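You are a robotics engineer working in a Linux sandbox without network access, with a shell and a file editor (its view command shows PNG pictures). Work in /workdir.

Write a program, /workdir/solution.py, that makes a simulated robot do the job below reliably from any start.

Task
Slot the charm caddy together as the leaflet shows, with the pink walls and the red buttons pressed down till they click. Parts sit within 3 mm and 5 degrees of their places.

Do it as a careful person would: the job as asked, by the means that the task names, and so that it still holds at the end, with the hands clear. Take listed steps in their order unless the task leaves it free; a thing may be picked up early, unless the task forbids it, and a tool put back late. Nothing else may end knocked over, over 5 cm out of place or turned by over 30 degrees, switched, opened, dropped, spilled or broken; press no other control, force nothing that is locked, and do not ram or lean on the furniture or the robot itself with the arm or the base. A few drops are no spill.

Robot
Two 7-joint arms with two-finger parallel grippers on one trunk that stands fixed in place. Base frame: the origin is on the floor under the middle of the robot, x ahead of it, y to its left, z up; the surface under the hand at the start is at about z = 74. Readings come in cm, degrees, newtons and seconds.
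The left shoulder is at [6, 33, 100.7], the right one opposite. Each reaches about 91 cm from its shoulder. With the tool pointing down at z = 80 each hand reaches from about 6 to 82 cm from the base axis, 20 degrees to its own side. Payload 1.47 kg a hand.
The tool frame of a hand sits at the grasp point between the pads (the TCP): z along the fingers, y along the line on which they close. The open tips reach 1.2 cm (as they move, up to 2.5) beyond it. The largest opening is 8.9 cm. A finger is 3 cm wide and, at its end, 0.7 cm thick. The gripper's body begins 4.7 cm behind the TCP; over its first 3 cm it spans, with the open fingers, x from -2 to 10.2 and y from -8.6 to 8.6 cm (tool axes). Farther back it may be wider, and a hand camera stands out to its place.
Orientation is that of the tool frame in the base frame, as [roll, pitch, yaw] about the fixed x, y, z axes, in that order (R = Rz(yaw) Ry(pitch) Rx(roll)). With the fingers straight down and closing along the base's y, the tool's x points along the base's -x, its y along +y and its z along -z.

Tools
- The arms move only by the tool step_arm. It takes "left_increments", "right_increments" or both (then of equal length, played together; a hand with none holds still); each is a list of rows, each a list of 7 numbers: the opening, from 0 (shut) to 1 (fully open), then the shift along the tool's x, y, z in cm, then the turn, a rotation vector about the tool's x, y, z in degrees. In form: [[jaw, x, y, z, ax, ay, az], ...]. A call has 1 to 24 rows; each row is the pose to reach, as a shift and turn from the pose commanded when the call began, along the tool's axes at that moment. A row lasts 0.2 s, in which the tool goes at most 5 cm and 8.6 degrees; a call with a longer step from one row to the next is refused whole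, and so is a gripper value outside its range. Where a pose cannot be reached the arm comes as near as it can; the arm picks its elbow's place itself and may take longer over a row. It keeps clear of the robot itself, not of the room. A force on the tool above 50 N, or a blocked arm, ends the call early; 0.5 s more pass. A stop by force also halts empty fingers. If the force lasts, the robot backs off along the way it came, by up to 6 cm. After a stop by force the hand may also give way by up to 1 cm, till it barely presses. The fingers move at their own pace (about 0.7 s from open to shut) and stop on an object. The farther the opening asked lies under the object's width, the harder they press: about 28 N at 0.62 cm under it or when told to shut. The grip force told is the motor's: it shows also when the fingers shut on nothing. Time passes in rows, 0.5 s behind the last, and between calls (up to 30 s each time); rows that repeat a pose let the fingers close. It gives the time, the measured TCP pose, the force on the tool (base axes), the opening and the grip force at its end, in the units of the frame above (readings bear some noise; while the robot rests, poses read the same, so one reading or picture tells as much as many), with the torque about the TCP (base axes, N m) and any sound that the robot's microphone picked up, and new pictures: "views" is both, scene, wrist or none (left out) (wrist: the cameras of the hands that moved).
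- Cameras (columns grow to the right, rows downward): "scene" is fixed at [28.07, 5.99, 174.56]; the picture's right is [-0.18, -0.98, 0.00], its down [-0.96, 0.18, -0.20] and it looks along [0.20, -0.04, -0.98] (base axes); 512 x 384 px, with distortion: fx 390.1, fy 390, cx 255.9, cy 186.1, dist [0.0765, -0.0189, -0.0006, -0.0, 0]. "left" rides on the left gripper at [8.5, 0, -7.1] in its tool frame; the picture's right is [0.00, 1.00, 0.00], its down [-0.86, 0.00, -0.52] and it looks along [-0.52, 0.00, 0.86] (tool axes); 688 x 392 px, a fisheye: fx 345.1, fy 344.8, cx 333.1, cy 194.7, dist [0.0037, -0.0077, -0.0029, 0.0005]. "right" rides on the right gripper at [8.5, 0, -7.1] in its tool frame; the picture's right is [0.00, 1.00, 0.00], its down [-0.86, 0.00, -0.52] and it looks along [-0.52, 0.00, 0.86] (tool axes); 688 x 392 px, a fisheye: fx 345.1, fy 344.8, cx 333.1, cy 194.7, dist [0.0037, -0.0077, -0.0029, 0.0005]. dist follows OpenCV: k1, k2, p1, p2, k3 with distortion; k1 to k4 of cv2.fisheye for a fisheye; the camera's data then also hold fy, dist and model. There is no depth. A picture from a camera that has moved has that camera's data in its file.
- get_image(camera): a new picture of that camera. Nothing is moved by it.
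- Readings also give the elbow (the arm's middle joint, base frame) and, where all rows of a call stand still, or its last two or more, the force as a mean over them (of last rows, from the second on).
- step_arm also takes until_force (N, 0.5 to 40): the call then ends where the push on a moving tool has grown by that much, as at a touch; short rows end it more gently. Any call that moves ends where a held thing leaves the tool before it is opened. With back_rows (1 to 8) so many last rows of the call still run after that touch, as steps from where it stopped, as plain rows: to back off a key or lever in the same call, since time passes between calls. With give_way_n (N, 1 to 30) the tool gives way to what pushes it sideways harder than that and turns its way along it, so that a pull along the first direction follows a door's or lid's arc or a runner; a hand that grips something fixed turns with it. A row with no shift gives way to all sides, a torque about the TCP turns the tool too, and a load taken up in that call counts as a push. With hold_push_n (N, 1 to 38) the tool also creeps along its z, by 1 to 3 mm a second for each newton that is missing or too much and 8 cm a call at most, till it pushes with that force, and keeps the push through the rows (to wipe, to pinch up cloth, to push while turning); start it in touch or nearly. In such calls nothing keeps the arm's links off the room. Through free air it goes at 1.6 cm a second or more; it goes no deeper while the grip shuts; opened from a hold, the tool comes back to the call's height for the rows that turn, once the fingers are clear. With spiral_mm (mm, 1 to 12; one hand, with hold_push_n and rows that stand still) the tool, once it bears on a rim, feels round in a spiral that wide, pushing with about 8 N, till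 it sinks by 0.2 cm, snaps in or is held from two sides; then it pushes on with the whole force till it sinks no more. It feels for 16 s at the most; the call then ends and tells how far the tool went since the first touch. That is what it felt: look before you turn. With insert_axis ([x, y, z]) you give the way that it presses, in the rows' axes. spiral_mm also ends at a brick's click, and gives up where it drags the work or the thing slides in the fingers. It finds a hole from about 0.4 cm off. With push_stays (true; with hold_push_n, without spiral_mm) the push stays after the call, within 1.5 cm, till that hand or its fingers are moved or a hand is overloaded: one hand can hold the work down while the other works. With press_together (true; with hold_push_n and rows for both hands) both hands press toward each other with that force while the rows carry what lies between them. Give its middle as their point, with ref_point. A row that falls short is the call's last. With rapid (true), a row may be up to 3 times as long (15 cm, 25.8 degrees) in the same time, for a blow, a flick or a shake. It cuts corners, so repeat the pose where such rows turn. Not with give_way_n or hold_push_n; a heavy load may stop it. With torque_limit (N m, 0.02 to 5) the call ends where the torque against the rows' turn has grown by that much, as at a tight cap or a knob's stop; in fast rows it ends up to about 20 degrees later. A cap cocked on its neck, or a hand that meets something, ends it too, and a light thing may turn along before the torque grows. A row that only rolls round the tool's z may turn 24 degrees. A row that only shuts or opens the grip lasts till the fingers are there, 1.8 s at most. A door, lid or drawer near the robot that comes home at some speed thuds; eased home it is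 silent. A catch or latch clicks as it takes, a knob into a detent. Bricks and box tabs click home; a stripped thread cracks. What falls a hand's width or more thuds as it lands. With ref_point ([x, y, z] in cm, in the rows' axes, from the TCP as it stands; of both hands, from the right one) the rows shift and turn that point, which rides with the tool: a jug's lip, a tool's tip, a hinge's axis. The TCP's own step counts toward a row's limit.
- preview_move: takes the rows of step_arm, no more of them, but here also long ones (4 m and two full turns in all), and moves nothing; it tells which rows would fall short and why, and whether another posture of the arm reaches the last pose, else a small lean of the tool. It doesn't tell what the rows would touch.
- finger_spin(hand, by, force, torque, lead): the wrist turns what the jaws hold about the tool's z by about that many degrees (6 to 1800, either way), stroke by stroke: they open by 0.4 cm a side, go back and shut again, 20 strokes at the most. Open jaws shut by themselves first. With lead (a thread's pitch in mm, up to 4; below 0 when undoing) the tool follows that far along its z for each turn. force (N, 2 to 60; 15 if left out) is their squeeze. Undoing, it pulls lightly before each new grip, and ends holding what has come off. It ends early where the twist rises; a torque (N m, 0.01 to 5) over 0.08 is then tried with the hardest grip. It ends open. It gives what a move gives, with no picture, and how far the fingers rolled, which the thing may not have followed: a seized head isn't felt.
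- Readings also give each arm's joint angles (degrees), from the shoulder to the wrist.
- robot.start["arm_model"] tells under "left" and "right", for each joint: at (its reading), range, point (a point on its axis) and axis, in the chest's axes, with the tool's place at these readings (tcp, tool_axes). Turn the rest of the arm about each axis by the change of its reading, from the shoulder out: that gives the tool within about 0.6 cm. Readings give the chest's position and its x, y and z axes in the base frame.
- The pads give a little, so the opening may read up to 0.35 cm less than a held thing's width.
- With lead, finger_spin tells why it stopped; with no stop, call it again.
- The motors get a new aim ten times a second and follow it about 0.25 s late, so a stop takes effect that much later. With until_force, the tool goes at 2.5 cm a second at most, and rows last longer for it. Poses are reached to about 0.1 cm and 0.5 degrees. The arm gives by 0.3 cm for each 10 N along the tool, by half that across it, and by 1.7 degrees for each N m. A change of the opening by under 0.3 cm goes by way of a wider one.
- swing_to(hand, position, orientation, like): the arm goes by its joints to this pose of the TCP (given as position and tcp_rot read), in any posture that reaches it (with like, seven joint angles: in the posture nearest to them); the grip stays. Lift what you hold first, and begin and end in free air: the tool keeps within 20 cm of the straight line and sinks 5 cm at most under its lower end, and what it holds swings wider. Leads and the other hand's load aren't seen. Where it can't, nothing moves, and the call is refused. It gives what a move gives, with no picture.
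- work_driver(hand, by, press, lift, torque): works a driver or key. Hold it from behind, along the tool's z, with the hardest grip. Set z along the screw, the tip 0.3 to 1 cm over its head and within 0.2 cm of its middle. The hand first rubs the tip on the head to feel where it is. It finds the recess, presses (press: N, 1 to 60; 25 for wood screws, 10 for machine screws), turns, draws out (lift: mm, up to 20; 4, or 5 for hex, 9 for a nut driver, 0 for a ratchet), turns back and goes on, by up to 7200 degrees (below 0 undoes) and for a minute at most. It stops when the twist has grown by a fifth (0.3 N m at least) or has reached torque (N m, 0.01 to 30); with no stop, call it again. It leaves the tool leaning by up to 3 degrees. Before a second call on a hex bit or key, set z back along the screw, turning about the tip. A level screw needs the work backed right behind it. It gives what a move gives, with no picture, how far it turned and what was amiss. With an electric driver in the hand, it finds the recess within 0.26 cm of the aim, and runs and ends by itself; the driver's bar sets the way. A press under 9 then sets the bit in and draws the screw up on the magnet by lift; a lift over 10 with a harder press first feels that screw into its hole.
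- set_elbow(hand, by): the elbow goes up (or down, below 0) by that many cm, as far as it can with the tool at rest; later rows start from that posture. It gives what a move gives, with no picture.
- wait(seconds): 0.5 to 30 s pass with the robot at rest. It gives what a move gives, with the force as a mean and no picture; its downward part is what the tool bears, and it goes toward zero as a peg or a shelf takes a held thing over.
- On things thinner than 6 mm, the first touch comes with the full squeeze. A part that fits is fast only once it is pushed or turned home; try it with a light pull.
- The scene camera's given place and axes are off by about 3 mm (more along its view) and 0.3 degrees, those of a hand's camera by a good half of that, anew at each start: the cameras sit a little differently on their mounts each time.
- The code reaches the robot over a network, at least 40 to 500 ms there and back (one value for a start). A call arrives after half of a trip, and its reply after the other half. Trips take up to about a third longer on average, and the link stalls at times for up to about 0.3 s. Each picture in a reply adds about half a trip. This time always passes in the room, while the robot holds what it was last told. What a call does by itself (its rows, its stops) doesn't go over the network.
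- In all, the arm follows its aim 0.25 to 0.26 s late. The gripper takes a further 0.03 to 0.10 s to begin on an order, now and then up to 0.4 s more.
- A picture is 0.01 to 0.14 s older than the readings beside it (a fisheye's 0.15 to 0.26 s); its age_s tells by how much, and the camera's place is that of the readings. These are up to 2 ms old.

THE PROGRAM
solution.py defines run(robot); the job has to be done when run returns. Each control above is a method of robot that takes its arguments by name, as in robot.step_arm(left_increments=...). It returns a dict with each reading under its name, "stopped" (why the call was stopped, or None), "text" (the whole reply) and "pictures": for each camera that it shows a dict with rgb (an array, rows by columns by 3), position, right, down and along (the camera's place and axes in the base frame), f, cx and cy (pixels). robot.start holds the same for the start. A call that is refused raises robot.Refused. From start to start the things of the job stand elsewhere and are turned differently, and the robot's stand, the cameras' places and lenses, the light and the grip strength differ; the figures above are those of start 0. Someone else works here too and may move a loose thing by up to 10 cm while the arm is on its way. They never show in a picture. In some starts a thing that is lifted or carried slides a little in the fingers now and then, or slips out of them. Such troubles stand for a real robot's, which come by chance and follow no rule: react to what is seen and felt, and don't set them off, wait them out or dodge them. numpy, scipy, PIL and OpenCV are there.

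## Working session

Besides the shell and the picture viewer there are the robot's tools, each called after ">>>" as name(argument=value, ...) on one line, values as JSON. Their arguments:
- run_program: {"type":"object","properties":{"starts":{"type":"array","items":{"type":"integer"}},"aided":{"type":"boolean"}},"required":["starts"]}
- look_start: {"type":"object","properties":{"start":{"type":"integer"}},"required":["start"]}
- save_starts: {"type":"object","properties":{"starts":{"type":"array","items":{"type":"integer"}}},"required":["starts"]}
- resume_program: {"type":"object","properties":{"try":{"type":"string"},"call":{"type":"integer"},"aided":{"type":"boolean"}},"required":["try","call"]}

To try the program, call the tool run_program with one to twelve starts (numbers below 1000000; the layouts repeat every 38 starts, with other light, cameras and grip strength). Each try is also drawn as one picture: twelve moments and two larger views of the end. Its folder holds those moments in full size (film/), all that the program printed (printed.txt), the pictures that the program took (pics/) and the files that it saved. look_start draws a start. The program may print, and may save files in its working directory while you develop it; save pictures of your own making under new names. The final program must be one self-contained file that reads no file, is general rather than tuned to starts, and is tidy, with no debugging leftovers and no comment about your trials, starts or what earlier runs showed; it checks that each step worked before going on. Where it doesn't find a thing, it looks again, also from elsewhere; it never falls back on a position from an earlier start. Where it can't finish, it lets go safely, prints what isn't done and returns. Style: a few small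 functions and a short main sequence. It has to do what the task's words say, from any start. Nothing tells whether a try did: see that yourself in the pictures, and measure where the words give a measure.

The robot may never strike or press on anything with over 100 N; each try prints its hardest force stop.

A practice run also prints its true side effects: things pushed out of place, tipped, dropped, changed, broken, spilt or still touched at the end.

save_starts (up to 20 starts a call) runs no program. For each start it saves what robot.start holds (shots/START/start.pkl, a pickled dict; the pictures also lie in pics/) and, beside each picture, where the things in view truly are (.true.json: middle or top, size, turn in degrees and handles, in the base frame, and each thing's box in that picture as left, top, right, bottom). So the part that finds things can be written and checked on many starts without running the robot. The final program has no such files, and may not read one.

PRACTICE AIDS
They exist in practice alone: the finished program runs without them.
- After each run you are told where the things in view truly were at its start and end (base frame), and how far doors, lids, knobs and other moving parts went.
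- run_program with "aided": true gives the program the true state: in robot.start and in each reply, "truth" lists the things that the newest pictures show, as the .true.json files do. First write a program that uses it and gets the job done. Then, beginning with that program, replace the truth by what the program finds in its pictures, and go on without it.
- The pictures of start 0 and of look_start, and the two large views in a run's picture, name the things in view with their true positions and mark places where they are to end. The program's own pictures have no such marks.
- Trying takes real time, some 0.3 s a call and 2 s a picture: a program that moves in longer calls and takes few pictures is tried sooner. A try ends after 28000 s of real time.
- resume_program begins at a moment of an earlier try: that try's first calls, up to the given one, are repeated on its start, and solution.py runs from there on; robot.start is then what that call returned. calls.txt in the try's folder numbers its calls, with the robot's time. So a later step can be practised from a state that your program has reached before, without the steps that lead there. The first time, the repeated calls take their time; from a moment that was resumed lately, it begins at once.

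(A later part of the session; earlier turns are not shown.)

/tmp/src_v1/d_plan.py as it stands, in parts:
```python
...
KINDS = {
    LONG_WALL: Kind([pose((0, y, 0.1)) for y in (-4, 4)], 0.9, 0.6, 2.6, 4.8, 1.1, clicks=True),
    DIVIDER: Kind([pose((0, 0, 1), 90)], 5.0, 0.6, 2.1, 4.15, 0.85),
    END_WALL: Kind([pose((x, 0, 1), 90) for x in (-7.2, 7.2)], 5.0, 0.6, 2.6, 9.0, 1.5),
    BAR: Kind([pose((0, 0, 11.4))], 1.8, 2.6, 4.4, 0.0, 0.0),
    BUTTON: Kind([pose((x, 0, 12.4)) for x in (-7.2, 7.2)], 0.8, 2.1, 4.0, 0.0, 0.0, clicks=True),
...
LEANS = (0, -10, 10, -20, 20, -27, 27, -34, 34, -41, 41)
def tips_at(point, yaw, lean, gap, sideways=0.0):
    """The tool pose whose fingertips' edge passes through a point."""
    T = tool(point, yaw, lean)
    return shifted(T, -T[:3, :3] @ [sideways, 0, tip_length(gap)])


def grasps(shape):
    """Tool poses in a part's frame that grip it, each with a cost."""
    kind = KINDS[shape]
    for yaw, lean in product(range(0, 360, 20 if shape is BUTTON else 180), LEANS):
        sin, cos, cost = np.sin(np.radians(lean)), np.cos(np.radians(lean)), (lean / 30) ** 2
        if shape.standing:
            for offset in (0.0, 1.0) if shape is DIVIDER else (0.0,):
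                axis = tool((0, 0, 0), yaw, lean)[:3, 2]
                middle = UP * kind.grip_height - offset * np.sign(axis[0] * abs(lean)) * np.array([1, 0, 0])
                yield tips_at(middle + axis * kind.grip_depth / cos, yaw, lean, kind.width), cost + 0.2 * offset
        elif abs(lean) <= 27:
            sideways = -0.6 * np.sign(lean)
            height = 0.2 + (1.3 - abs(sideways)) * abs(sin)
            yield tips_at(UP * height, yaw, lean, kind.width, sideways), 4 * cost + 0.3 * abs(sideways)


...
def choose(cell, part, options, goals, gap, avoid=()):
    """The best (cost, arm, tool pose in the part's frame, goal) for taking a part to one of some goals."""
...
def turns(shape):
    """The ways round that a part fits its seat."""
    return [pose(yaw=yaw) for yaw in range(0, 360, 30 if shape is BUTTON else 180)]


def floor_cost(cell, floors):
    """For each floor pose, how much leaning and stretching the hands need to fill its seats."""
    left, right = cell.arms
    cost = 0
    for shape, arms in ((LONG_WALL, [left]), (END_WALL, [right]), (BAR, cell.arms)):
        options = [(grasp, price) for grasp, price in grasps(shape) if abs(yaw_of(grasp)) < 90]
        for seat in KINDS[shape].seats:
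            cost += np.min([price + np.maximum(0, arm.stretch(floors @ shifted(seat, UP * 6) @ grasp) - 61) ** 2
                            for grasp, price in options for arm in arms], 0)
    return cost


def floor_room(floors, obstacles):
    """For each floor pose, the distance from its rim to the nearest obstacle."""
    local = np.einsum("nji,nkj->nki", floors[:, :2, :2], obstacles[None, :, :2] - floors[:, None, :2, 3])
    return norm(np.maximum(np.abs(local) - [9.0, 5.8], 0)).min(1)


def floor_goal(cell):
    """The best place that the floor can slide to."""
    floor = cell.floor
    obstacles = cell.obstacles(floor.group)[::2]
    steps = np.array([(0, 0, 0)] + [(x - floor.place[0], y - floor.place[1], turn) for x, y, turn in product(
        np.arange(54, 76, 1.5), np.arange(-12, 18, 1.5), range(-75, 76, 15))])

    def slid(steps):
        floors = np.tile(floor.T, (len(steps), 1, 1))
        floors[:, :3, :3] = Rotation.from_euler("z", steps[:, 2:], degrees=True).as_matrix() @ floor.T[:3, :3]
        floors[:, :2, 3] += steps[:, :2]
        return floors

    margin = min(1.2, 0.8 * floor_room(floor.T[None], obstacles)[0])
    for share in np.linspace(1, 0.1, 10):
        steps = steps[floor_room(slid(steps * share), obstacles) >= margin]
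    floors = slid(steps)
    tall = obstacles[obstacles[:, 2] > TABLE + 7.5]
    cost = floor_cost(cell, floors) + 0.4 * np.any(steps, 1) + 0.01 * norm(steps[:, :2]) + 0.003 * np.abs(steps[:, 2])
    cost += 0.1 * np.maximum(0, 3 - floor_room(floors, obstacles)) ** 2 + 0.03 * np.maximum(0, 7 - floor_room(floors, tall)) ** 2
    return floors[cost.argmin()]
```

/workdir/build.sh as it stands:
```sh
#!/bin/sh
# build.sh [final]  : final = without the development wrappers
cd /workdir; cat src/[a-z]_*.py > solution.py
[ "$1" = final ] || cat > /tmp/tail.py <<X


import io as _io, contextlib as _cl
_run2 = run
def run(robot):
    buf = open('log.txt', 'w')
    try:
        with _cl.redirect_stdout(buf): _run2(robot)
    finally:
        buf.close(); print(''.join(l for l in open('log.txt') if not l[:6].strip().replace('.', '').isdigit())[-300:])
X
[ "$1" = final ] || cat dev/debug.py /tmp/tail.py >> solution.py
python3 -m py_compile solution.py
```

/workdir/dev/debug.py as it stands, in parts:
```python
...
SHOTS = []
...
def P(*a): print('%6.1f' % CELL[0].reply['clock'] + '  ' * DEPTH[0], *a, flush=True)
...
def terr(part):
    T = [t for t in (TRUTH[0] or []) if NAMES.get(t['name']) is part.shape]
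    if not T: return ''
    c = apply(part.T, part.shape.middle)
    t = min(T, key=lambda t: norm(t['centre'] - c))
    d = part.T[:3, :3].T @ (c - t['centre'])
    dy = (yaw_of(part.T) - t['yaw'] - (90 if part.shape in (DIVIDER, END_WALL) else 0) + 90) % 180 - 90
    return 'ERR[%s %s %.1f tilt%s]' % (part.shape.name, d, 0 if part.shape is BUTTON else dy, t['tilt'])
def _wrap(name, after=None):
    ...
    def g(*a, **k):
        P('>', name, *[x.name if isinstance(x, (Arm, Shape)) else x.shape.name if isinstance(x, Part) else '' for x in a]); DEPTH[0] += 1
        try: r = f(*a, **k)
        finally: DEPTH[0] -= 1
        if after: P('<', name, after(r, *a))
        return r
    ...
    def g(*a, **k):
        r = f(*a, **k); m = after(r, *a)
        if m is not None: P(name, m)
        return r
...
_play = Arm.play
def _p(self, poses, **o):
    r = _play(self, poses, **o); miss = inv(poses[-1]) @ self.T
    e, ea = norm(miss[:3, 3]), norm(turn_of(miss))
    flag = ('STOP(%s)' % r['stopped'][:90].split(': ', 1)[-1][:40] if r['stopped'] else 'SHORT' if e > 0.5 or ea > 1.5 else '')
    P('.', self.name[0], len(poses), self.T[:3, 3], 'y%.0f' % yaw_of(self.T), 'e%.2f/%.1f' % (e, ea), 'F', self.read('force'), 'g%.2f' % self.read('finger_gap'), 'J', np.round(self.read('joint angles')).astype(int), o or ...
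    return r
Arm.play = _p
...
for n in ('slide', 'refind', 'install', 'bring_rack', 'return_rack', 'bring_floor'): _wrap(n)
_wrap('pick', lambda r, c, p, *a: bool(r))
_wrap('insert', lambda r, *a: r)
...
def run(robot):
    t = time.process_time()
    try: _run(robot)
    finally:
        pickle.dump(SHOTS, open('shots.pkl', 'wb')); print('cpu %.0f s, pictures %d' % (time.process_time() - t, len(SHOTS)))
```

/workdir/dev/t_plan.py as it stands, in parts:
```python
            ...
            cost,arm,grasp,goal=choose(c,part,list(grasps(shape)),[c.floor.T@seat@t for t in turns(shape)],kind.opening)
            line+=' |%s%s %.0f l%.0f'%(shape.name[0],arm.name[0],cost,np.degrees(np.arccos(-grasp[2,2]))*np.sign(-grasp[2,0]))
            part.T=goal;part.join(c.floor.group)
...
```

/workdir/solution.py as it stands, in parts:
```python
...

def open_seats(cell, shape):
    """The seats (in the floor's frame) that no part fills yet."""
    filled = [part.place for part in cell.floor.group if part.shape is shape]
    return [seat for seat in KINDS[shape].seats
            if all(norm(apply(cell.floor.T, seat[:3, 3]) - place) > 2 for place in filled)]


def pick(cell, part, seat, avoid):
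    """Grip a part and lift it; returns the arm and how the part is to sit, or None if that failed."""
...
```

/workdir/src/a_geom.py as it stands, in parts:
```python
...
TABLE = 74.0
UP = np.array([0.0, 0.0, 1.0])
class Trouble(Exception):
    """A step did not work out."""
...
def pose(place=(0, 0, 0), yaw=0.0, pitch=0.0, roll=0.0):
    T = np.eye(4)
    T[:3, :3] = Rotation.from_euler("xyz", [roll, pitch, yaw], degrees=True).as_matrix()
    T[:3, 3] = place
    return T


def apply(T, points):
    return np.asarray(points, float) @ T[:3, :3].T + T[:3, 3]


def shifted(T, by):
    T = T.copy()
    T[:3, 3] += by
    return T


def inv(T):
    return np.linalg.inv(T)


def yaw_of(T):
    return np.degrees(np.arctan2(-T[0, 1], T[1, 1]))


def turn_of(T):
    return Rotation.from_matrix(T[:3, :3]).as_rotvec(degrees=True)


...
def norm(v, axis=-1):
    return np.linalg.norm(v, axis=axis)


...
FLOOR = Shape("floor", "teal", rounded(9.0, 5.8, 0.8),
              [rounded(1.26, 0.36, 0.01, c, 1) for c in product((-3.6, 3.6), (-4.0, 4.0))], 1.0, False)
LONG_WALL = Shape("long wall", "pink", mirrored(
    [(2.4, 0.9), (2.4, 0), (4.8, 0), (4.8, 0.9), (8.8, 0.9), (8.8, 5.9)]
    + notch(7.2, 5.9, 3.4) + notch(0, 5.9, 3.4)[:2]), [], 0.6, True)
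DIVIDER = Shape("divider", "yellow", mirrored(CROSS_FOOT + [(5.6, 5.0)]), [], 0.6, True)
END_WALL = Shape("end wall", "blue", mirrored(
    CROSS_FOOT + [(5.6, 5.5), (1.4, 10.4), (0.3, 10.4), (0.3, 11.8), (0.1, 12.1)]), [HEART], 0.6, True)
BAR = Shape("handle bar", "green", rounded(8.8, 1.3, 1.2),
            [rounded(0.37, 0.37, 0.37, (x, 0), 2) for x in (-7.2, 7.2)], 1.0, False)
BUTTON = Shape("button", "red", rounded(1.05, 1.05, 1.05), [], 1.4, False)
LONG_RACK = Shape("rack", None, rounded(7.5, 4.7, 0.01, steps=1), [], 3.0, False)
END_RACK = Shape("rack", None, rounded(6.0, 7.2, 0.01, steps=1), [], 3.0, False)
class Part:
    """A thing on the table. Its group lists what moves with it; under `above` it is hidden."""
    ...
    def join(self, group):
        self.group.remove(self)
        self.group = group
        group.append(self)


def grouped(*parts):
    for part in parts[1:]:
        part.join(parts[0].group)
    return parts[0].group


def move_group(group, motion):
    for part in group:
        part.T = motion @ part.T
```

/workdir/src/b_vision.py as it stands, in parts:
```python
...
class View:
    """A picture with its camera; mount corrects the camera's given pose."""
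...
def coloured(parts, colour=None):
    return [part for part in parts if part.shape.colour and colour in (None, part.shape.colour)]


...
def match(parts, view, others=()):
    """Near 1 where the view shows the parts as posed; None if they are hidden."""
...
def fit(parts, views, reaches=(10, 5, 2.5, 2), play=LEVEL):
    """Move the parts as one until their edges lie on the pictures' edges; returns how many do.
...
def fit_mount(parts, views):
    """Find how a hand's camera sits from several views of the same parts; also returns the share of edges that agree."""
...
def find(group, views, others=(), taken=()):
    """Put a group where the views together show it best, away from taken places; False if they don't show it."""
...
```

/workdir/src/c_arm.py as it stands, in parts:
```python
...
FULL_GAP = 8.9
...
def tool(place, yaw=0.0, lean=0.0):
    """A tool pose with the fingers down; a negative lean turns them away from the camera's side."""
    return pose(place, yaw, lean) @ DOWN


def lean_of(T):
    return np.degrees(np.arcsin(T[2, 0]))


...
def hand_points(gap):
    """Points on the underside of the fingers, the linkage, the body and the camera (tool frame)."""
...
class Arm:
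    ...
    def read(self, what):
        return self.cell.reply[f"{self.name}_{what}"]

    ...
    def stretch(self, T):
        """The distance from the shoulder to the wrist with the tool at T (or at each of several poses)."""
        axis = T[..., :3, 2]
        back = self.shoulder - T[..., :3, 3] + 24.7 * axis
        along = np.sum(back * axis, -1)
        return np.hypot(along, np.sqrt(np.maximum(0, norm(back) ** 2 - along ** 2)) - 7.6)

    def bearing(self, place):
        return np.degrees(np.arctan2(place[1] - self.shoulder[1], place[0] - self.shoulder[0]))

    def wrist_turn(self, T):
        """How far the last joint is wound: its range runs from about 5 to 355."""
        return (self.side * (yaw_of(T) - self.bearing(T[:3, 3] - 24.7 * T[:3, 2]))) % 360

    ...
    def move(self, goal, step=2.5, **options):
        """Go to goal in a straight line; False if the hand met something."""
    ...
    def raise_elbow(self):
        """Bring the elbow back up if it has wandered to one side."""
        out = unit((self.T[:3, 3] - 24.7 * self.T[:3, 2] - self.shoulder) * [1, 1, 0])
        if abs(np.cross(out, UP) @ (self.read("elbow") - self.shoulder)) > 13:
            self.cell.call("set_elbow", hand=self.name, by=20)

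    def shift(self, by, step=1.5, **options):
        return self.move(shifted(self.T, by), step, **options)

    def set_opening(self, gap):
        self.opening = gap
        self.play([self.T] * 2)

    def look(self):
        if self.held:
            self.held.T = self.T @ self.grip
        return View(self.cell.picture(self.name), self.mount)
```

View /workdir/v/a.png

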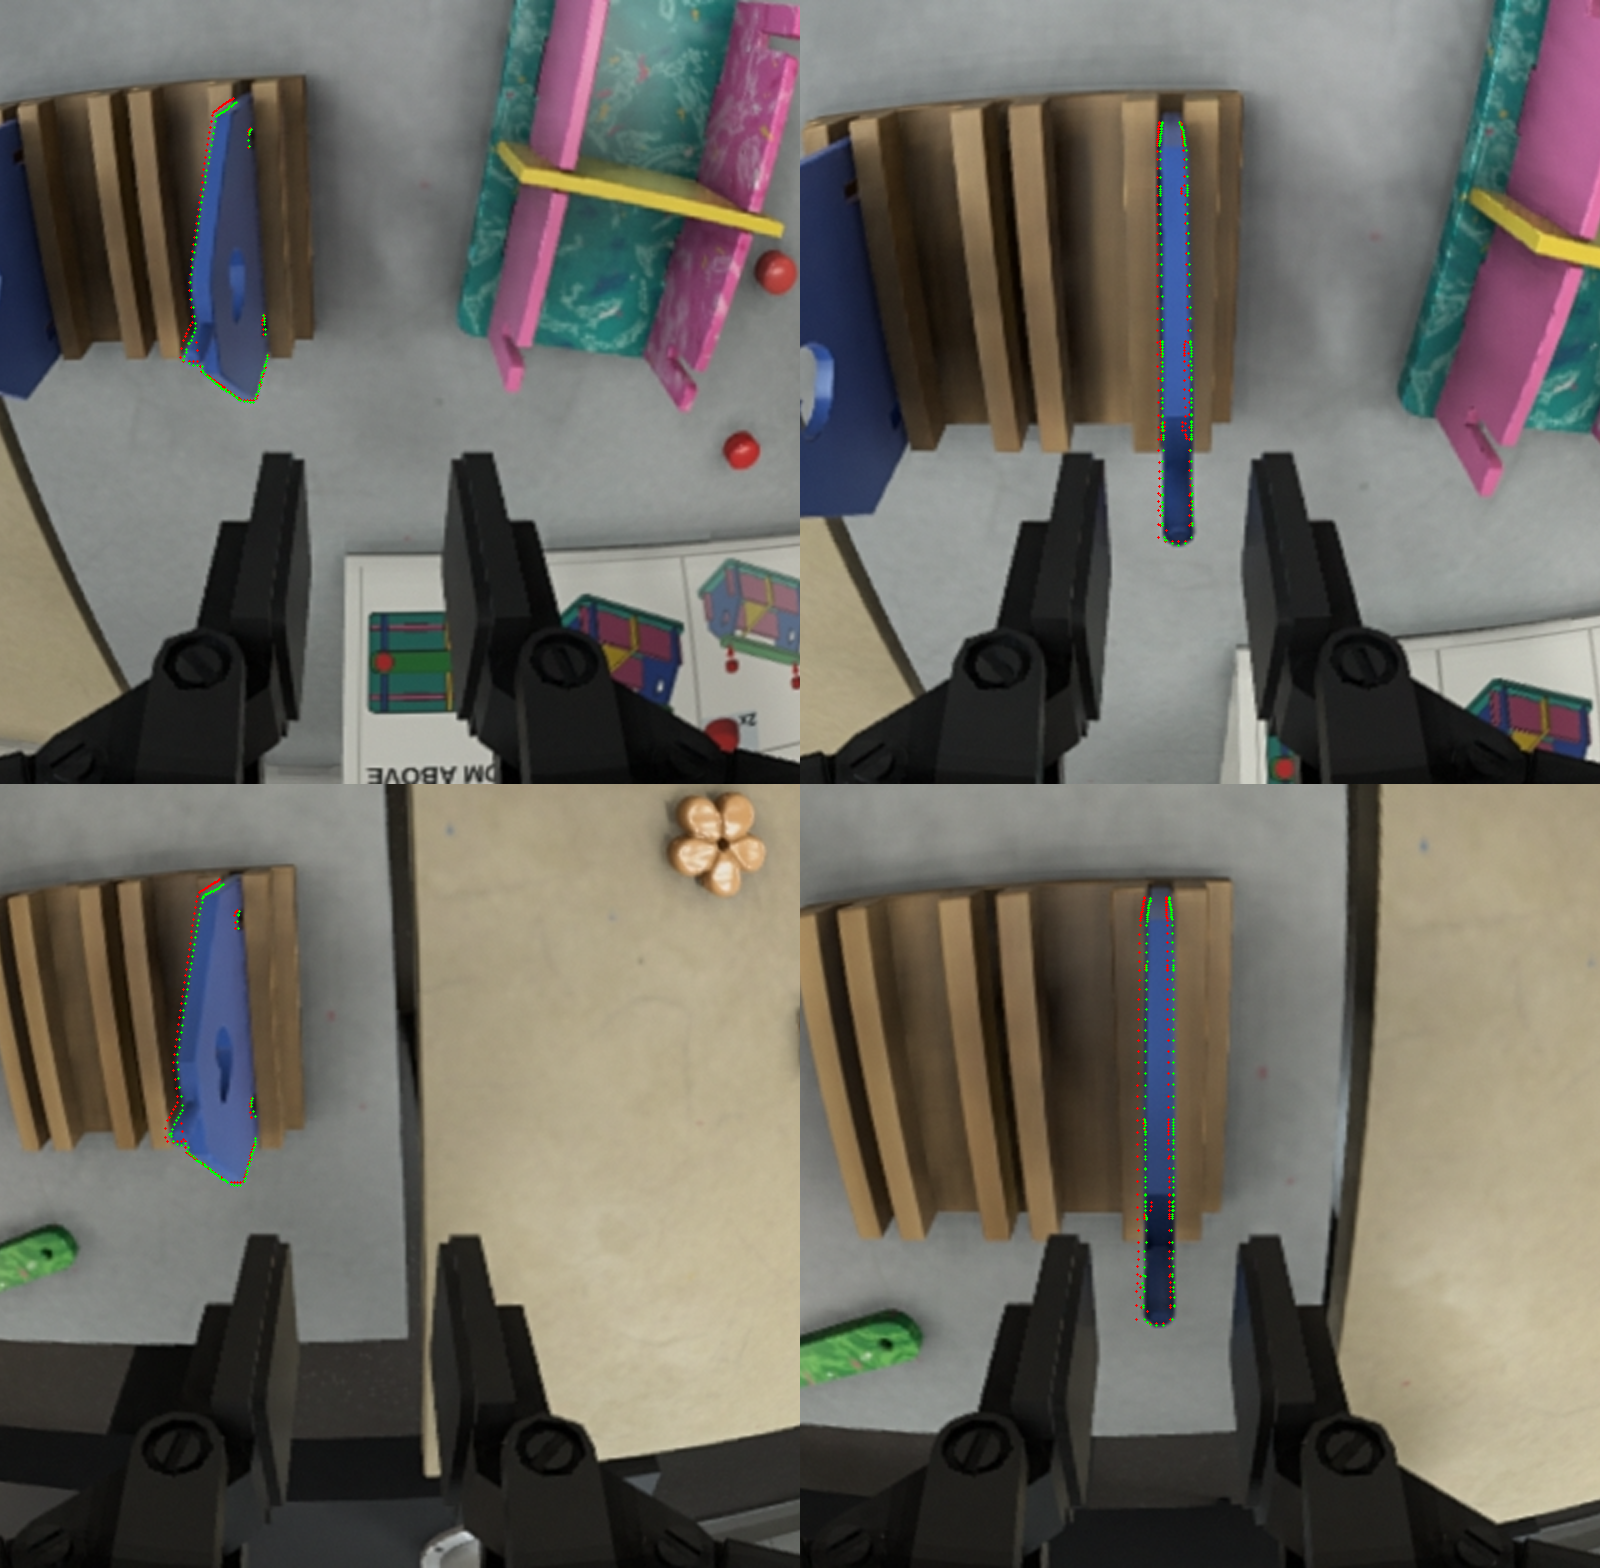

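```bash
cd /workdir && cat > src/e_steps.py <<'E'


# ---------------------------------------------------------------- the workplace

class Cell:
    """The robot and what it knows of the kit."""

    def __init__(self, robot):
        self.robot, self.reply, self.sounds = robot, robot.start, ""
        self.arms = [Arm(self, "left"), Arm(self, "right")]
        flat, racked = pose(UP * TABLE), TABLE + 3

        def in_rack(shape, y):
            return Part(shape, pose((0, y, TABLE + 1.2)), racked)

        self.floor, self.long_rack = Part(FLOOR, flat), Part(LONG_RACK, flat)
        self.groups = [self.floor.group, grouped(in_rack(LONG_WALL, -2.5), in_rack(LONG_WALL, 2.5), self.long_rack),
                       grouped(in_rack(END_WALL, -5), in_rack(END_WALL, 5), in_rack(DIVIDER, 0), Part(END_RACK, flat)),
                       [Part(BAR, flat)], [Part(BUTTON, flat)], [Part(BUTTON, flat)]]
        self.parts = [part for group in self.groups for part in group]
        self.back = None

    def call(self, control, **arguments):
        try:
            self.reply = getattr(self.robot, control)(**arguments)
        except self.robot.Refused as refusal:
            raise Trouble(f"the robot refused a move ({refusal})")
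        self.sounds += self.reply.get("heard") or ""

    def picture(self, camera):
        return self.robot.get_image(camera=camera)["pictures"][camera]

    def other(self, arm):
        return self.arms[arm is self.arms[0]]

    def standing(self, without=()):
        """The things on the table, not those in a hand."""
        return [part for part in self.parts if part not in without and all(arm.held is not part for arm in self.arms)]

    def obstacles(self, without=()):
        return np.vstack([apply(part.T, part.shape.points[::3]) for part in self.standing(without)])

    def loose(self, shape):
        return [part for part in self.parts if part.shape is shape and part.group is not self.floor.group]


def travel(cell, arm, goal):
    """Take the hand and what it holds over everything in between, to goal or as far above it as is safe."""
    start = arm.T
    obstacles = cell.obstacles()
    way = np.linspace(start[:2, 3], goal[:2, 3], 30)
    near = norm(obstacles[:, None, :2] - way).min(1) < 12
    top = max(TABLE + 8, obstacles[near, 2].max(initial=0)) + 1.5
    points = hand_points(0.0)
    if arm.held:
        points = np.vstack([points, apply(arm.grip, arm.held.shape.corners)])
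    rises = [max(0, top - apply(T, points)[:, 2].min()) for T in (start, goal)]
    if not ((rises[0] < 0.3 or arm.shift(UP * rises[0])) and arm.move(shifted(goal, UP * rises[1]), 3.0)):
        raise Trouble("the hand met something on its way")
    arm.raise_elbow()


def park(cell, arm):
    place = np.array([32, 42 * arm.side, 103])
    if norm(arm.T[:3, 3] - place) > 3:
        travel(cell, arm, tool(place, arm.bearing(place) + arm.side * np.clip(arm.wrist_turn(arm.T), 35, 325)))


def go_over(cell, arm, goal):
    """Bring a hand over a pose, with the other hand out of the way."""
    park(cell, cell.other(arm))
    travel(cell, arm, goal)


def come_down(cell, arm, goal):
    """Come down on a pose from straight above; False if the hand met something."""
    if norm(arm.T[:2, 3] - goal[:2, 3]) > 1.5 or norm(turn_of(inv(arm.T) @ goal)) > 12:
        go_over(cell, arm, goal)
    return arm.move(goal, until_force=4)


# ---------------------------------------------------------------- looking

def overviews(cell, forward):
    """Pictures of the whole work area from both hands and the scene camera."""
    views = []
    for arm in cell.arms:
        place = np.array([50 + forward, 15 * arm.side + 3, 108])
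        arm.opening = arm.opening if arm.held else FULL_GAP
        go_over(cell, arm, tool(place, arm.bearing(place) + 22 * arm.side))
        views.append(arm.look())
    park(cell, arm)
    return views + [View(cell.picture("scene"))]


def find_among(cell, group, views, others):
    return find(group, views, others, [part.place for part in others if part.shape is group[0].shape is BUTTON])


def survey(cell, groups):
    """Find the groups; what is not seen is looked for again from other places."""
    known = [part for part in cell.standing() if all(part not in group for group in groups)]
    for forward in (0, 12, -10):
        views = overviews(cell, forward)
        for group in list(groups):
            if find_among(cell, group, views, known):
                groups = [other for other in groups if other is not group]
                known += group
        if not groups:
            return
    raise Trouble(f"the {groups[0][0].shape.name} was not found")


def sighting(cell, arm, group, reaches=(14, 7, 3, 2)):
    """Look, and bring a group's pose up to date; returns the view, or None if it doesn't show the group there."""
    view, before = arm.look(), group[0].T
    others = cell.standing(group) + [arm.held] * bool(arm.held)
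    if fit(group, [view], reaches) and (match(group, view, others) or 0) > 0.55:
        return view
    move_group(group, before @ inv(group[0].T))
    return None


def refind(cell, arm, group):
    """Find a group that is no longer where it was."""
    if not find_among(cell, group, [arm.look(), View(cell.picture("scene"))], cell.standing(group)):
        survey(cell, [group])


def watch(cell, arm, part, grasp):
    """Measure a part's group from above and beside a tool pose (in the part's frame), so that no plate is edge-on."""
    for _ in range(4):
        T = part.T @ grasp
        aside = 5 * T[:3, 1] * np.sign(T[:3, 1] @ (arm.shoulder - T[:3, 3]))
        go_over(cell, arm, tool(T[:3, 3] + aside + UP * 9, yaw_of(T), min(0, lean_of(T))))
        view = sighting(cell, arm, part.group)
        if view is None:
            refind(cell, arm, part.group)
        elif norm((part.T @ grasp - T)[:3, 3]) < 2:
            return view
    raise Trouble(f"the {part.shape.name} is not seen clearly")


def last_look(cell, arm, group, views):
    """Add a view from close by to the measurement; False if the group has been moved."""
    if lean_of(arm.T) < 12:
        before = group[0].place
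        views.append(sighting(cell, arm, group))
        if views[-1] is None or norm(group[0].place - before) > 0.7:
            return False
        fit(group, views, (3, 2))
    return True


def calibrate(cell, arm):
    """Learn how a hand's camera really sits, from views of the floor with the hand turned different ways."""
    for _ in range(3):
        views, centre = [], cell.floor.place
        for wound in (30, 110, 250) if arm.wrist_turn(arm.T) < 180 else (250, 110, 30):
            yaw = arm.bearing(centre) + arm.side * wound
            go_over(cell, arm, tool(apply(pose(centre, yaw), (-3, 0, 18)), yaw))
            views.append(View(cell.picture(arm.name)))
        mount, agreement = fit_mount(cell.floor.group, views)
        if agreement > 0.6 and all((match(cell.floor.group, view) or 1) > 0.6 for view in views):
            arm.mount = mount
            return
        refind(cell, arm, cell.floor.group)
    raise Trouble("the camera's views of the floor disagree")


# ---------------------------------------------------------------- sliding things closer

def slide(cell, part, options, goal, press):
    """Slide a thing over the table with the fingertips, pressing on it or hooked behind it."""
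    _, arm, grasp, _ = choose(cell, part, options, [goal], 7.0)
    arm.opening, before = 7.0, part.place
    if coloured(part.group):
        watch(cell, arm, part, grasp)
    if norm(part.place - before) > 2:
        return
    come_down(cell, arm, shifted(part.T @ grasp, UP * 1.0))
    touched = not arm.shift(-UP * (1.8 if press else 1.0), 0.3, until_force=3)
    if press and touched:
        arm.shift(-UP * 0.35)
    if press == touched:
        start = arm.T
        arm.move(shifted(goal @ inv(part.T) @ start, -UP * 0.35 * press), 0.6, until_force=15)
        step = arm.T @ inv(start)
        move_group(part.group, pose(step[:3, 3] * [1, 1, 0], yaw_of(step)))
    arm.shift(UP * 7)
    if coloured(part.group) and not sighting(cell, arm, part.group, (25, 12, 5, 2)):
        refind(cell, arm, part.group)


def fingertip_poses(points, yaws, leans):
    return [(tips_at(np.add(point, UP * 1.3 * abs(np.sin(np.radians(lean)))), yaw, lean, 7.0),
             (lean / 30) ** 2 + 0.1 * norm(point[:2])) for point, yaw, lean in product(points, yaws, leans)]


def bring_floor(cell):
    """Slide the floor to where both hands can work on it."""
    options = fingertip_poses([(0, 0, 1), (3, 0, 1), (-3, 0, 1)], range(0, 360, 45), LEANS[:7])
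    for _ in range(3):
        goal = floor_goal(cell)
        if np.allclose(goal, cell.floor.T):
            return
        slide(cell, cell.floor, options, goal, press=True)


def bring_rack(cell):
    """Draw the long walls' rack closer if a wall is out of reach."""
    rack, arm = cell.long_rack, cell.arms[0]
    for _ in range(3):
        far = np.sign(rack.T[:3, 1] @ (rack.place - arm.shoulder))
        inward = -far * rack.T[:3, 1]
        wall = max(coloured(rack.group), key=lambda part: -inward @ part.place)
        needs = [min(arm.stretch(shifted(wall.T @ grasp, inward * way + UP * 3))
                     for grasp, cost in grasps(LONG_WALL) if cost < 0.5) for way in range(15)]
        if needs[0] < 63.2:
            return
        way = np.argmax(np.array(needs) < 62.2) + 0.5
        behind = apply(inv(rack.T), wall.place)[1] + far * 3.4
        options = fingertip_poses([(0, behind, 4.8)], (90, 270), LEANS)
        slide(cell, rack, options, shifted(rack.T, inward * (way + 1.2)), press=False)


def return_rack(cell, home):
    rack = cell.long_rack
    if norm(rack.place - home[:3, 3]) > 2.5:
        options = fingertip_poses([(0, -2.5, 3), (0, 2.5, 3)], (90, 270), LEANS)
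        slide(cell, rack, options, home, press=True)


# ---------------------------------------------------------------- assembling

def pick(cell, arm, part, grasp):
    """Grip a part and lift it a little; False if that failed."""
    kind, planned = KINDS[part.shape], part.place
    arm.opening = kind.opening
    views = [watch(cell, arm, part, grasp)]
    if norm(part.place - planned) > 2:
        return False
    if come_down(cell, arm, shifted(part.T @ grasp, UP * 4)) and last_look(cell, arm, part.group, views):
        fit([part], views, (3, 2), (0.5, 0.3, 0, 0, 0, 2))
        arm.move(shifted(part.T @ grasp, UP * 3.5))
        if arm.move(part.T @ grasp, 0.6, until_force=4):
            arm.set_opening(0.0)
            if abs(arm.read("finger_gap") - kind.width) < 0.25:
                arm.held, arm.grip, part.above = part, inv(grasp), 0.0
                arm.grip[[0, 2], 3] = apply(inv(arm.T), part.place)[[0, 2]]
                part.join([])
                arm.shift(UP * 3, 0.8)
                return True
            arm.set_opening(kind.opening)
    arm.shift(UP * 6)
    return False


def lower(cell, arm, place, entry):
    """Lower the held part into a place that it enters at some height; returns how high over it it stops."""
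    goal = place @ inv(arm.grip)
    arm.move(shifted(goal, UP * (entry + 0.8)), until_force=4)
    arm.move(shifted(goal, -UP * 0.5), 0.3, until_force=6)
    return arm.T[2, 3] - goal[2, 3]


def insert(cell, arm, seat):
    """Put the held part into its seat (in the floor's frame); False if it doesn't go in."""
    kind, floor = KINDS[arm.held.shape], cell.floor
    grasp = seat @ inv(arm.grip)
    for nudge in [(0, 0), (0, 0), (0.25, 0), (-0.25, 0), (0, 0.25), (0, -0.25)]:
        for _ in range(3):
            views = [watch(cell, arm, floor, grasp)]
            if come_down(cell, arm, shifted(floor.T @ grasp, UP * (kind.entry + 1.6))) and last_look(cell, arm, floor.group, views):
                break
        else:
            return False
        cell.sounds = ""
        height = lower(cell, arm, floor.T @ seat @ pose((*nudge, 0)), kind.entry)
        if kind.clicks and height < kind.entry - 0.2:
            arm.shift(-UP * 1.5, 0.3, until_force=12)
        if "snap" in cell.sounds or height < min(1.5, kind.entry - 0.3):
            return True
        arm.shift(UP * (kind.entry + 1.6 - height), 0.8)
    return False


def release(cell, arm, place, group):
    part, arm.held = arm.held, None
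    arm.set_opening(KINDS[part.shape].opening)
    arm.shift(UP * 6)
    part.T = place
    part.join(group)


def rise_over_seat(cell, arm, part, grasp):
    """How high a part on the floor stands over its seat, and where along it; None if it isn't there."""
    view = watch(cell, arm, part, grasp)
    trial = Part(part.shape, part.T)
    fit([trial], [view], (6, 3, 2), (0, 0, 0.5, 0, 2, 0))
    if (match([trial], view, cell.standing([part])) or 1) < 0.4:
        return None
    return apply(inv(part.T) @ trial.T, [(-4, 0, 0), (4, 0, 0)])[:, 2]


def press(cell, arm, part, grasp, force):
    """Press on top of a part with the shut fingertips; returns how high its top then is over its seat."""
    lean = lean_of(grasp)
    sideways = -1.2 * np.sign(round(lean))
    T = part.T @ tips_at(UP * part.shape.height, yaw_of(grasp), lean, 0.0, sideways)
    arm.opening = 0.0
    come_down(cell, arm, shifted(T, UP * 1.5))
    arm.move(shifted(T, -UP * 0.6), 0.3, until_force=4)
    arm.shift(-UP * 2.0, 0.3, until_force=force)
    height = arm.T[2, 3] - T[2, 3]
    arm.shift(UP * 4)
    return height


def install(cell, shape):
    """Fit one part of a kind into a free seat."""
    kind, floor, avoid = KINDS[shape], cell.floor, []
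    for _ in range(8):
        seat = max(open_seats(cell, shape), key=lambda seat: (floor.T @ seat)[0, 3])
        part = min(cell.loose(shape), key=lambda part: norm(part.place - floor.place))
        _, arm, grasp, goal = choose(cell, part, grasps(shape), [floor.T @ seat @ turn for turn in turns(shape)], kind.opening, avoid)
        seat, group, above = inv(floor.T) @ goal, part.group, part.above
        try:
            if not pick(cell, arm, part, grasp):
                avoid.append((arm, part.T @ grasp))
                continue
            home = part.T
            if not insert(cell, arm, seat):
                come_down(cell, arm, shifted(home @ inv(arm.grip), UP * 4))
                lower(cell, arm, home, 2.0)
                release(cell, arm, home, group)
                part.above = above
                continue
        except Dropped:
            arm.held = None
            if shape.standing:
                raise
            part.T = pose(part.place * [1, 1, 0] + UP * TABLE)
            survey(cell, [part.group])
            continue
        release(cell, arm, floor.T @ seat, floor.group)
        rise_over_seat(cell, arm, part, grasp)
        if kind.clicks and "snap" not in cell.sounds:
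            press(cell, arm, part, grasp, 20)
        return
    raise Trouble(f"the {shape.name} could not be fitted")


def assemble(cell):
    survey(cell, cell.groups)
    cell.back = cell.obstacles()[:, 0].max() + 3
    rack_home = cell.long_rack.T
    bring_rack(cell)
    drawn = cell.long_rack.T @ inv(rack_home)
    bring_floor(cell)
    for arm in cell.arms[::-1]:
        calibrate(cell, arm)
    for shape, kind in KINDS.items():
        for _ in kind.seats:
            install(cell, shape)
        if shape is LONG_WALL:
            return_rack(cell, inv(drawn) @ cell.long_rack.T)


def run(robot):
    cell = Cell(robot)
    try:
        assemble(cell)
    except Trouble as trouble:
        print("Not finished:", trouble)
    for arm in cell.arms:
        park(cell, arm)
E
python3 - <<'E'
def sub(f, a, b):
    s=open(f).read(); assert a in s, (f,a); open(f,'w').write(s.replace(a,b,1))
f='src/d_plan.py'
sub(f,'0.9, 0.6, 2.6, 4.8, 1.1, clicks','0.9, 0.6, 2.6, 4.4, 1.5, clicks')
sub(f,'''def floor_cost(cell''','''def open_seats(cell, shape):
    """The seats (in the floor's frame) that no part fills yet."""
    filled = [part.place for part in cell.floor.group if part.shape is shape]
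    return [seat for seat in KINDS[shape].seats
            if all(norm(apply(cell.floor.T, seat[:3, 3]) - place) > 2 for place in filled)]


def floor_cost(cell''')
sub(f,"    cost = floor_cost(cell, floors) + 0.4 * np.any(steps, 1)","    cost = floor_cost(cell, floors) + 1.0 * np.any(steps, 1)")
sub(f,"    return floors[cost.argmin()]","""    for shape, needed in ((BAR, 8.0), (BUTTON, 4.0)):
        for part in cell.loose(shape):
            cost += 0.2 * np.maximum(0, needed - floor_room(floors, part.place[None])) ** 2
    return floors[cost.argmin()]""")
sub(f,"        sin, cos, cost = np.sin(np.radians(lean)), np.cos(np.radians(lean)), (lean / 30) ** 2\n","        sin, cos = np.sin(np.radians(lean)), np.cos(np.radians(lean))\n        cost = (lean / 30) ** 2 + 0.3 * (lean > 10)\n")
sub(f,"height = 0.2 + (1.3","height = 0.15 + (1.3")
f='dev/debug.py'
s=open(f).read()
s=s.replace("r = _play(self, poses, **o); miss = inv(poses[-1]) @ self.T","try: _play(self, poses, **o)\n    except Dropped: P('DROPPED', self.T[:3, 3], self.cell.reply['stopped'], self.cell.reply.get('heard')); raise\n    r = self.cell.reply; miss = inv(poses[-1]) @ self.T")
s=s.replace("r.get('heard', ''))\n    return r","r.get('heard', ''))\n    return r['stopped']")
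s=s.replace("_wrap('pick', lambda r, c, p, *a: bool(r))","_wrap('pick', lambda r, *a: r)\n_wrap('press', lambda r, *a: r)\n_post('lower', lambda r, *a: '%.2f' % r)\n_post('rise_over_seat', lambda r, c, a, p, *x: str(r) + terr(p))\n_post('last_look', lambda r, c, a, g, *x: str(r) + terr(g[0]))\n_call = Cell.call\ndef _c(self, control, **a):\n    _call(self, control, **a)\n    if control != 'step_arm': P(control, a, self.reply[a['hand'] + '_elbow'], self.reply[a['hand'] + '_joint angles'], self.reply['stopped'])\nCell.call = _c")
s=s.replace("pickle.dump(SHOTS, open('shots.pkl', 'wb'))","pickle.dump(SHOTS, open('shots.pkl', 'wb'))")
open(f,'w').write(s)
E
./build.sh && sed -i "s/np.degrees(np.arccos(-grasp\[2,2\]))\*np.sign(-grasp\[2,0\])/lean_of(grasp)/" dev/t_plan.py && df -h /workdir | tail -1 && timeout 550 python3 dev/t_plan.py
```

```text
/dev/vda        252G  1.7G   80G   3% /
```

>>> run_program(starts=[0,1,2,3,10,22], aided=true)

```text
start 0: the program ran to its end; ended at 127 s after 59 calls; force stops 0; side effects: none; picture: runs/011_start0/film.png
truly, at the start (base frame, cm): caddy floor middle [63.8, 2.7, 74.5], turned 169.0 degrees; divider middle [55.3, -14.6, 77.7], turned -93.0 degrees; end wall middle [55.0, -19.6, 81.3], turned -93.0 degrees; end wall middle [55.6, -9.6, 81.3], turned -93.0 degrees; handle bar middle [39.8, 1.0, 74.5], turned -72.0 degrees; long wall middle [60.6, 28.9, 78.1], turned -84.0 degrees; long wall middle [65.6, 29.4, 78.1], turned -84.0 degrees; locking button middle [70.2, 15.9, 74.7], turned 99.0 degrees; locking button middle [59.1, 15.4, 74.7], turned -84.0 degrees; slotted block middle [63.1, 29.1, 75.5], turned -84.0 degrees; address label middle [57.3, 50.5, 81.5], turned -90.0 degrees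; label feeder middle [61.1, 50.5, 77.7], turned -90.0 degrees; slotted block middle [55.3, -14.6, 75.5], turned -3.0 degrees; blue tape gun middle [54.9, 65.4, 76.9], turned 10.0 degrees; leaflet middle [87.1, 13.0, 87.3], turned -93.0 degrees
truly, at the end (base frame, cm): caddy floor middle [63.8, 2.7, 74.5], turned 170.0 degrees; divider middle [55.3, -14.6, 77.7], turned -93.0 degrees; end wall middle [55.0, -19.6, 81.3], turned -93.0 degrees; end wall middle [55.6, -9.6, 81.3], turned -93.0 degrees; handle bar middle [39.8, 1.0, 74.5], turned -72.0 degrees; long wall middle [64.5, 6.7, 77.1], turned 169.0 degrees; long wall middle [65.6, 29.5, 78.1], turned -84.0 degrees; locking button middle [70.2, 15.9, 74.7], turned 99.0 degrees; locking button middle [59.1, 15.4, 74.7], turned -84.0 degrees; address label middle [57.3, 50.5, 81.5], turned -90.0 degrees; flower head middle [53.2, -48.9, 74.6], turned 3.0 degrees; flower head middle [53.2, -57.6, 74.6], turned -59.0 degrees; label feeder middle [61.1, 50.5, 77.7], turned -90.0 degrees; flower head middle [62.2, -40.5, 74.6], turned -28.0 degrees; flower head middle [62.1, -49.2, 74.6], turned -90.0 degrees; slotted block middle [63.2, 29.1, 75.5], turned -84.0 degrees
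Not finished: the long wall slipped out of the fingers
cpu 26 s, pictures 16

start 1: the program ran to its end; ended at 456 s after 215 calls; force stops 0; side effects: none; picture: runs/011_start1/film.png
truly, at the start (base frame, cm): caddy floor middle [69.3, 4.5, 74.5], turned 117.0 degrees; divider middle [70.5, -18.8, 77.7], turned -67.0 degrees; end wall middle [72.5, -23.4, 81.3], turned -67.0 degrees; end wall middle [68.5, -14.2, 81.3], turned -67.0 degrees; handle bar middle [49.5, 20.1, 74.5], turned -94.0 degrees; long wall middle [62.8, 28.0, 78.1], turned -73.0 degrees; long wall middle [67.6, 29.5, 78.1], turned -73.0 degrees; locking button middle [44.7, -4.7, 74.7], turned 43.0 degrees; locking button middle [56.3, -22.8, 74.7], turned -144.0 degrees; slotted block middle [70.5, -18.8, 75.5], turned 23.0 degrees; flower head middle [67.2, -45.5, 74.6], turned -28.0 degrees; leaf collar middle [76.0, -48.0, 74.7], turned -106.0 degrees; flower head middle [58.2, -53.9, 74.6], turned 3.0 degrees; flower head middle [67.1, -54.2, 74.6], turned -90.0 degrees; slotted block middle [65.2, 28.8, 75.5], turned -73.0 degrees; address label middle [62.3, 45.5, 81.5], turned -90.0 degrees
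truly, at the end (base frame, cm): caddy floor middle [62.7, 1.2, 74.5], turned 115.0 degrees; divider middle [62.6, 1.2, 77.5], turned -65.0 degrees; end wall middle [59.6, 7.7, 81.1], turned -65.0 degrees; end wall middle [65.7, -5.3, 81.1], turned -64.0 degrees; handle bar middle [62.7, 1.2, 86.0], turned -65.0 degrees; long wall middle [66.3, 2.9, 77.1], turned -65.0 degrees; long wall middle [59.0, -0.5, 77.1], turned -64.0 degrees; locking button middle [65.7, -5.3, 87.2], turned 39.0 degrees; locking button middle [59.6, 7.7, 87.2], turned -147.0 degrees; address label middle [62.3, 45.5, 81.5], turned -90.0 degrees; flower head middle [58.2, -53.9, 74.6], turned 3.0 degrees; label feeder middle [66.1, 45.5, 77.7], turned -90.0 degrees; flower head middle [58.2, -62.6, 74.6], turned -59.0 degrees; blue tape gun middle [59.9, 60.4, 76.9], turned 10.0 degrees
cpu 64 s, pictures 49

start 2: the program ran to its end; ended at 657 s after 397 calls; force stops 0; side effects: none; picture: runs/011_start2/film.png
truly, at the start (base frame, cm): caddy floor middle [62.4, 3.9, 74.5], turned -32.0 degrees; divider middle [67.5, -19.2, 77.7], turned -73.0 degrees; end wall middle [69.0, -23.9, 81.3], turned -73.0 degrees; end wall middle [66.1, -14.4, 81.3], turned -73.0 degrees; handle bar middle [49.8, 28.8, 74.5], turned -82.0 degrees; long wall middle [61.9, 25.1, 78.1], turned -66.0 degrees; long wall middle [66.5, 27.1, 78.1], turned -66.0 degrees; locking button middle [46.2, -23.2, 74.7], turned -111.0 degrees; locking button middle [45.7, 11.5, 74.7], turned 88.0 degrees; flower head middle [58.2, -53.9, 74.6], turned 3.0 degrees; flower head middle [58.2, -62.6, 74.6], turned -59.0 degrees; slotted block middle [64.2, 26.1, 75.5], turned -66.0 degrees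; address label middle [62.3, 45.5, 81.5], turned -90.0 degrees; flower head middle [67.1, -54.2, 74.6], turned -90.0 degrees; flower head middle [67.2, -62.3, 74.6], turned 34.0 degrees; flower head middle [67.2, -45.5, 74.6], turned -28.0 degrees
truly, at the end (base frame, cm): caddy floor middle [62.8, 4.1, 74.5], turned -32.0 degrees; divider middle [62.8, 4.1, 77.5], turned -32.0 degrees; end wall middle [56.7, 7.9, 81.1], turned -32.0 degrees; end wall middle [68.9, 0.3, 81.1], turned -32.0 degrees; handle bar middle [50.2, 28.6, 74.5], turned -74.0 degrees; long wall middle [65.0, 7.5, 77.1], turned -32.0 degrees; long wall middle [60.7, 0.7, 77.1], turned -32.0 degrees; locking button middle [46.2, -23.2, 74.7], turned -111.0 degrees; locking button middle [45.7, 11.5, 74.7], turned 88.0 degrees; address label middle [62.3, 45.5, 81.5], turned -90.0 degrees; flower head middle [58.2, -53.9, 74.6], turned 3.0 degrees; label feeder middle [66.1, 45.5, 77.7], turned -90.0 degrees; flower head middle [58.2, -62.6, 74.6], turned -59.0 degrees; blue tape gun middle [59.9, 60.4, 76.9], turned 10.0 degrees
Not finished: the handle bar could not be fitted
cpu 64 s, pictures 97

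start 3: the program ran to its end; ended at 241 s after 103 calls; force stops 0; side effects: none; picture: runs/011_start3/film.png
truly, at the start (base frame, cm): caddy floor middle [61.2, 1.8, 74.5], turned 96.0 degrees; divider middle [48.3, -18.6, 77.7], turned -77.0 degrees; end wall middle [49.5, -23.4, 81.3], turned -77.0 degrees; end wall middle [47.2, -13.7, 81.3], turned -77.0 degrees; handle bar middle [42.1, 23.4, 74.5], turned 108.0 degrees; long wall middle [56.5, 29.2, 78.1], turned -124.0 degrees; long wall middle [60.7, 26.4, 78.1], turned -124.0 degrees; locking button middle [49.1, 2.9, 74.7], turned -22.0 degrees; locking button middle [45.3, -5.4, 74.7], turned 34.0 degrees; slotted block middle [48.3, -18.6, 75.5], turned 13.0 degrees; address label middle [57.3, 45.5, 81.5], turned -90.0 degrees; slotted block middle [58.6, 27.8, 75.5], turned -124.0 degrees; label feeder middle [61.1, 45.5, 77.7], turned -90.0 degrees
truly, at the end (base frame, cm): caddy floor middle [61.2, 1.8, 74.5], turned 96.0 degrees; divider middle [48.3, -18.6, 77.7], turned -77.0 degrees; end wall middle [49.5, -23.4, 81.3], turned -77.0 degrees; end wall middle [47.2, -13.7, 81.3], turned -77.0 degrees; handle bar middle [42.1, 23.4, 74.5], turned 108.0 degrees; long wall middle [56.5, 29.2, 78.1], turned -124.0 degrees; long wall middle [60.7, 26.4, 78.1], turned -124.0 degrees; locking button middle [49.1, 2.9, 74.7], turned -22.0 degrees; locking button middle [45.3, -5.4, 74.7], turned 34.0 degrees; address label middle [57.3, 45.5, 81.5], turned -90.0 degrees; flower head middle [53.2, -54.0, 74.6], turned 3.0 degrees; label feeder middle [61.1, 45.5, 77.7], turned -90.0 degrees; slotted block middle [48.3, -18.6, 75.5], turned 13.0 degrees; slotted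 block middle [58.6, 27.8, 75.5], turned -124.0 degrees; flower head middle [53.1, -62.7, 74.6], turned -59.0 degrees; blue tape gun middle [54.9, 60.4, 76.9], turned 10.0 degrees
Not finished: the long wall is not seen clearly
cpu 59 s, pictures 45

start 10: the program ran to its end; ended at 868 s after 417 calls; force stops 0; side effects: none; picture: runs/011_start10/film.png
truly, at the start (base frame, cm): caddy floor middle [70.4, -6.0, 74.5], turned -68.0 degrees; divider middle [68.6, -27.4, 77.7], turned -73.0 degrees; end wall middle [70.0, -32.2, 81.3], turned -73.0 degrees; end wall middle [67.1, -22.6, 81.3], turned -73.0 degrees; handle bar middle [58.3, 17.0, 74.5], turned 121.0 degrees; long wall middle [76.3, 15.7, 78.1], turned -91.0 degrees; long wall middle [81.3, 15.7, 78.1], turned -91.0 degrees; locking button middle [49.9, 1.8, 74.7], turned -84.0 degrees; locking button middle [57.2, 0.6, 74.7], turned -170.0 degrees; slotted block middle [68.6, -27.4, 75.5], turned 17.0 degrees
truly, at the end (base frame, cm): caddy floor middle [66.7, -7.5, 74.5], turned -40.0 degrees; divider middle [66.7, -7.5, 77.5], turned -40.0 degrees; end wall middle [61.2, -2.9, 81.1], turned -40.0 degrees; end wall middle [72.3, -12.1, 81.1], turned -40.0 degrees; handle bar middle [58.9, 16.6, 74.5], turned 122.0 degrees; long wall middle [69.3, -4.5, 77.1], turned -40.0 degrees; long wall middle [64.2, -10.6, 77.0], turned -40.0 degrees; locking button middle [49.9, 1.8, 74.7], turned -84.0 degrees; locking button middle [57.2, 0.6, 74.7], turned -170.0 degrees; address label middle [67.3, 35.5, 81.5], turned -90.0 degrees; blue tape gun middle [64.9, 50.4, 76.9], turned 10.0 degrees
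Not finished: the handle bar could not be fitted
cpu 67 s, pictures 100

start 22: the program ran to its end; ended at 350 s after 173 calls; force stops 0; side effects: cd divider is still touched; picture: runs/011_start22/film.png
truly, at the start (base frame, cm): caddy floor middle [73.1, 8.9, 74.5], turned -36.0 degrees; divider middle [70.2, -16.5, 77.7], turned -94.0 degrees; end wall middle [69.8, -21.5, 81.3], turned -94.0 degrees; end wall middle [70.6, -11.5, 81.3], turned -94.0 degrees; handle bar middle [50.3, 3.5, 74.5], turned 90.0 degrees; long wall middle [76.2, 31.5, 78.1], turned -99.0 degrees; long wall middle [81.2, 30.8, 78.1], turned -99.0 degrees; locking button middle [56.6, 1.6, 74.7], turned -113.0 degrees; locking button middle [57.8, -16.3, 74.7], turned 169.0 degrees; slotted block middle [70.2, -16.5, 75.5], turned -4.0 degrees
truly, at the end (base frame, cm): caddy floor middle [52.0, -12.8, 75.0], turned -91.0 degrees; divider middle [32.2, -42.5, 97.7], turned 36.0 degrees; end wall middle [70.0, -21.1, 81.3], turned -93.0 degrees; end wall middle [70.6, -11.2, 81.3], turned -93.0 degrees; handle bar middle [50.3, 3.5, 74.5], turned 89.0 degrees; long wall middle [53.0, -12.9, 75.8], turned -91.0 degrees; long wall middle [48.0, -12.9, 77.6], turned -91.0 degrees; locking button middle [56.6, 1.6, 74.7], turned -113.0 degrees; locking button middle [55.5, -28.5, 75.0], turned 145.0 degrees; address label middle [67.3, 50.5, 81.5], turned -90.0 degrees; flower head middle [63.2, -48.9, 74.6], turned 3.0 degrees; flower head middle [63.2, -57.6, 74.6], turned -59.0 degrees
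Not finished: the floor was not found
cpu 44 s, pictures 45
```

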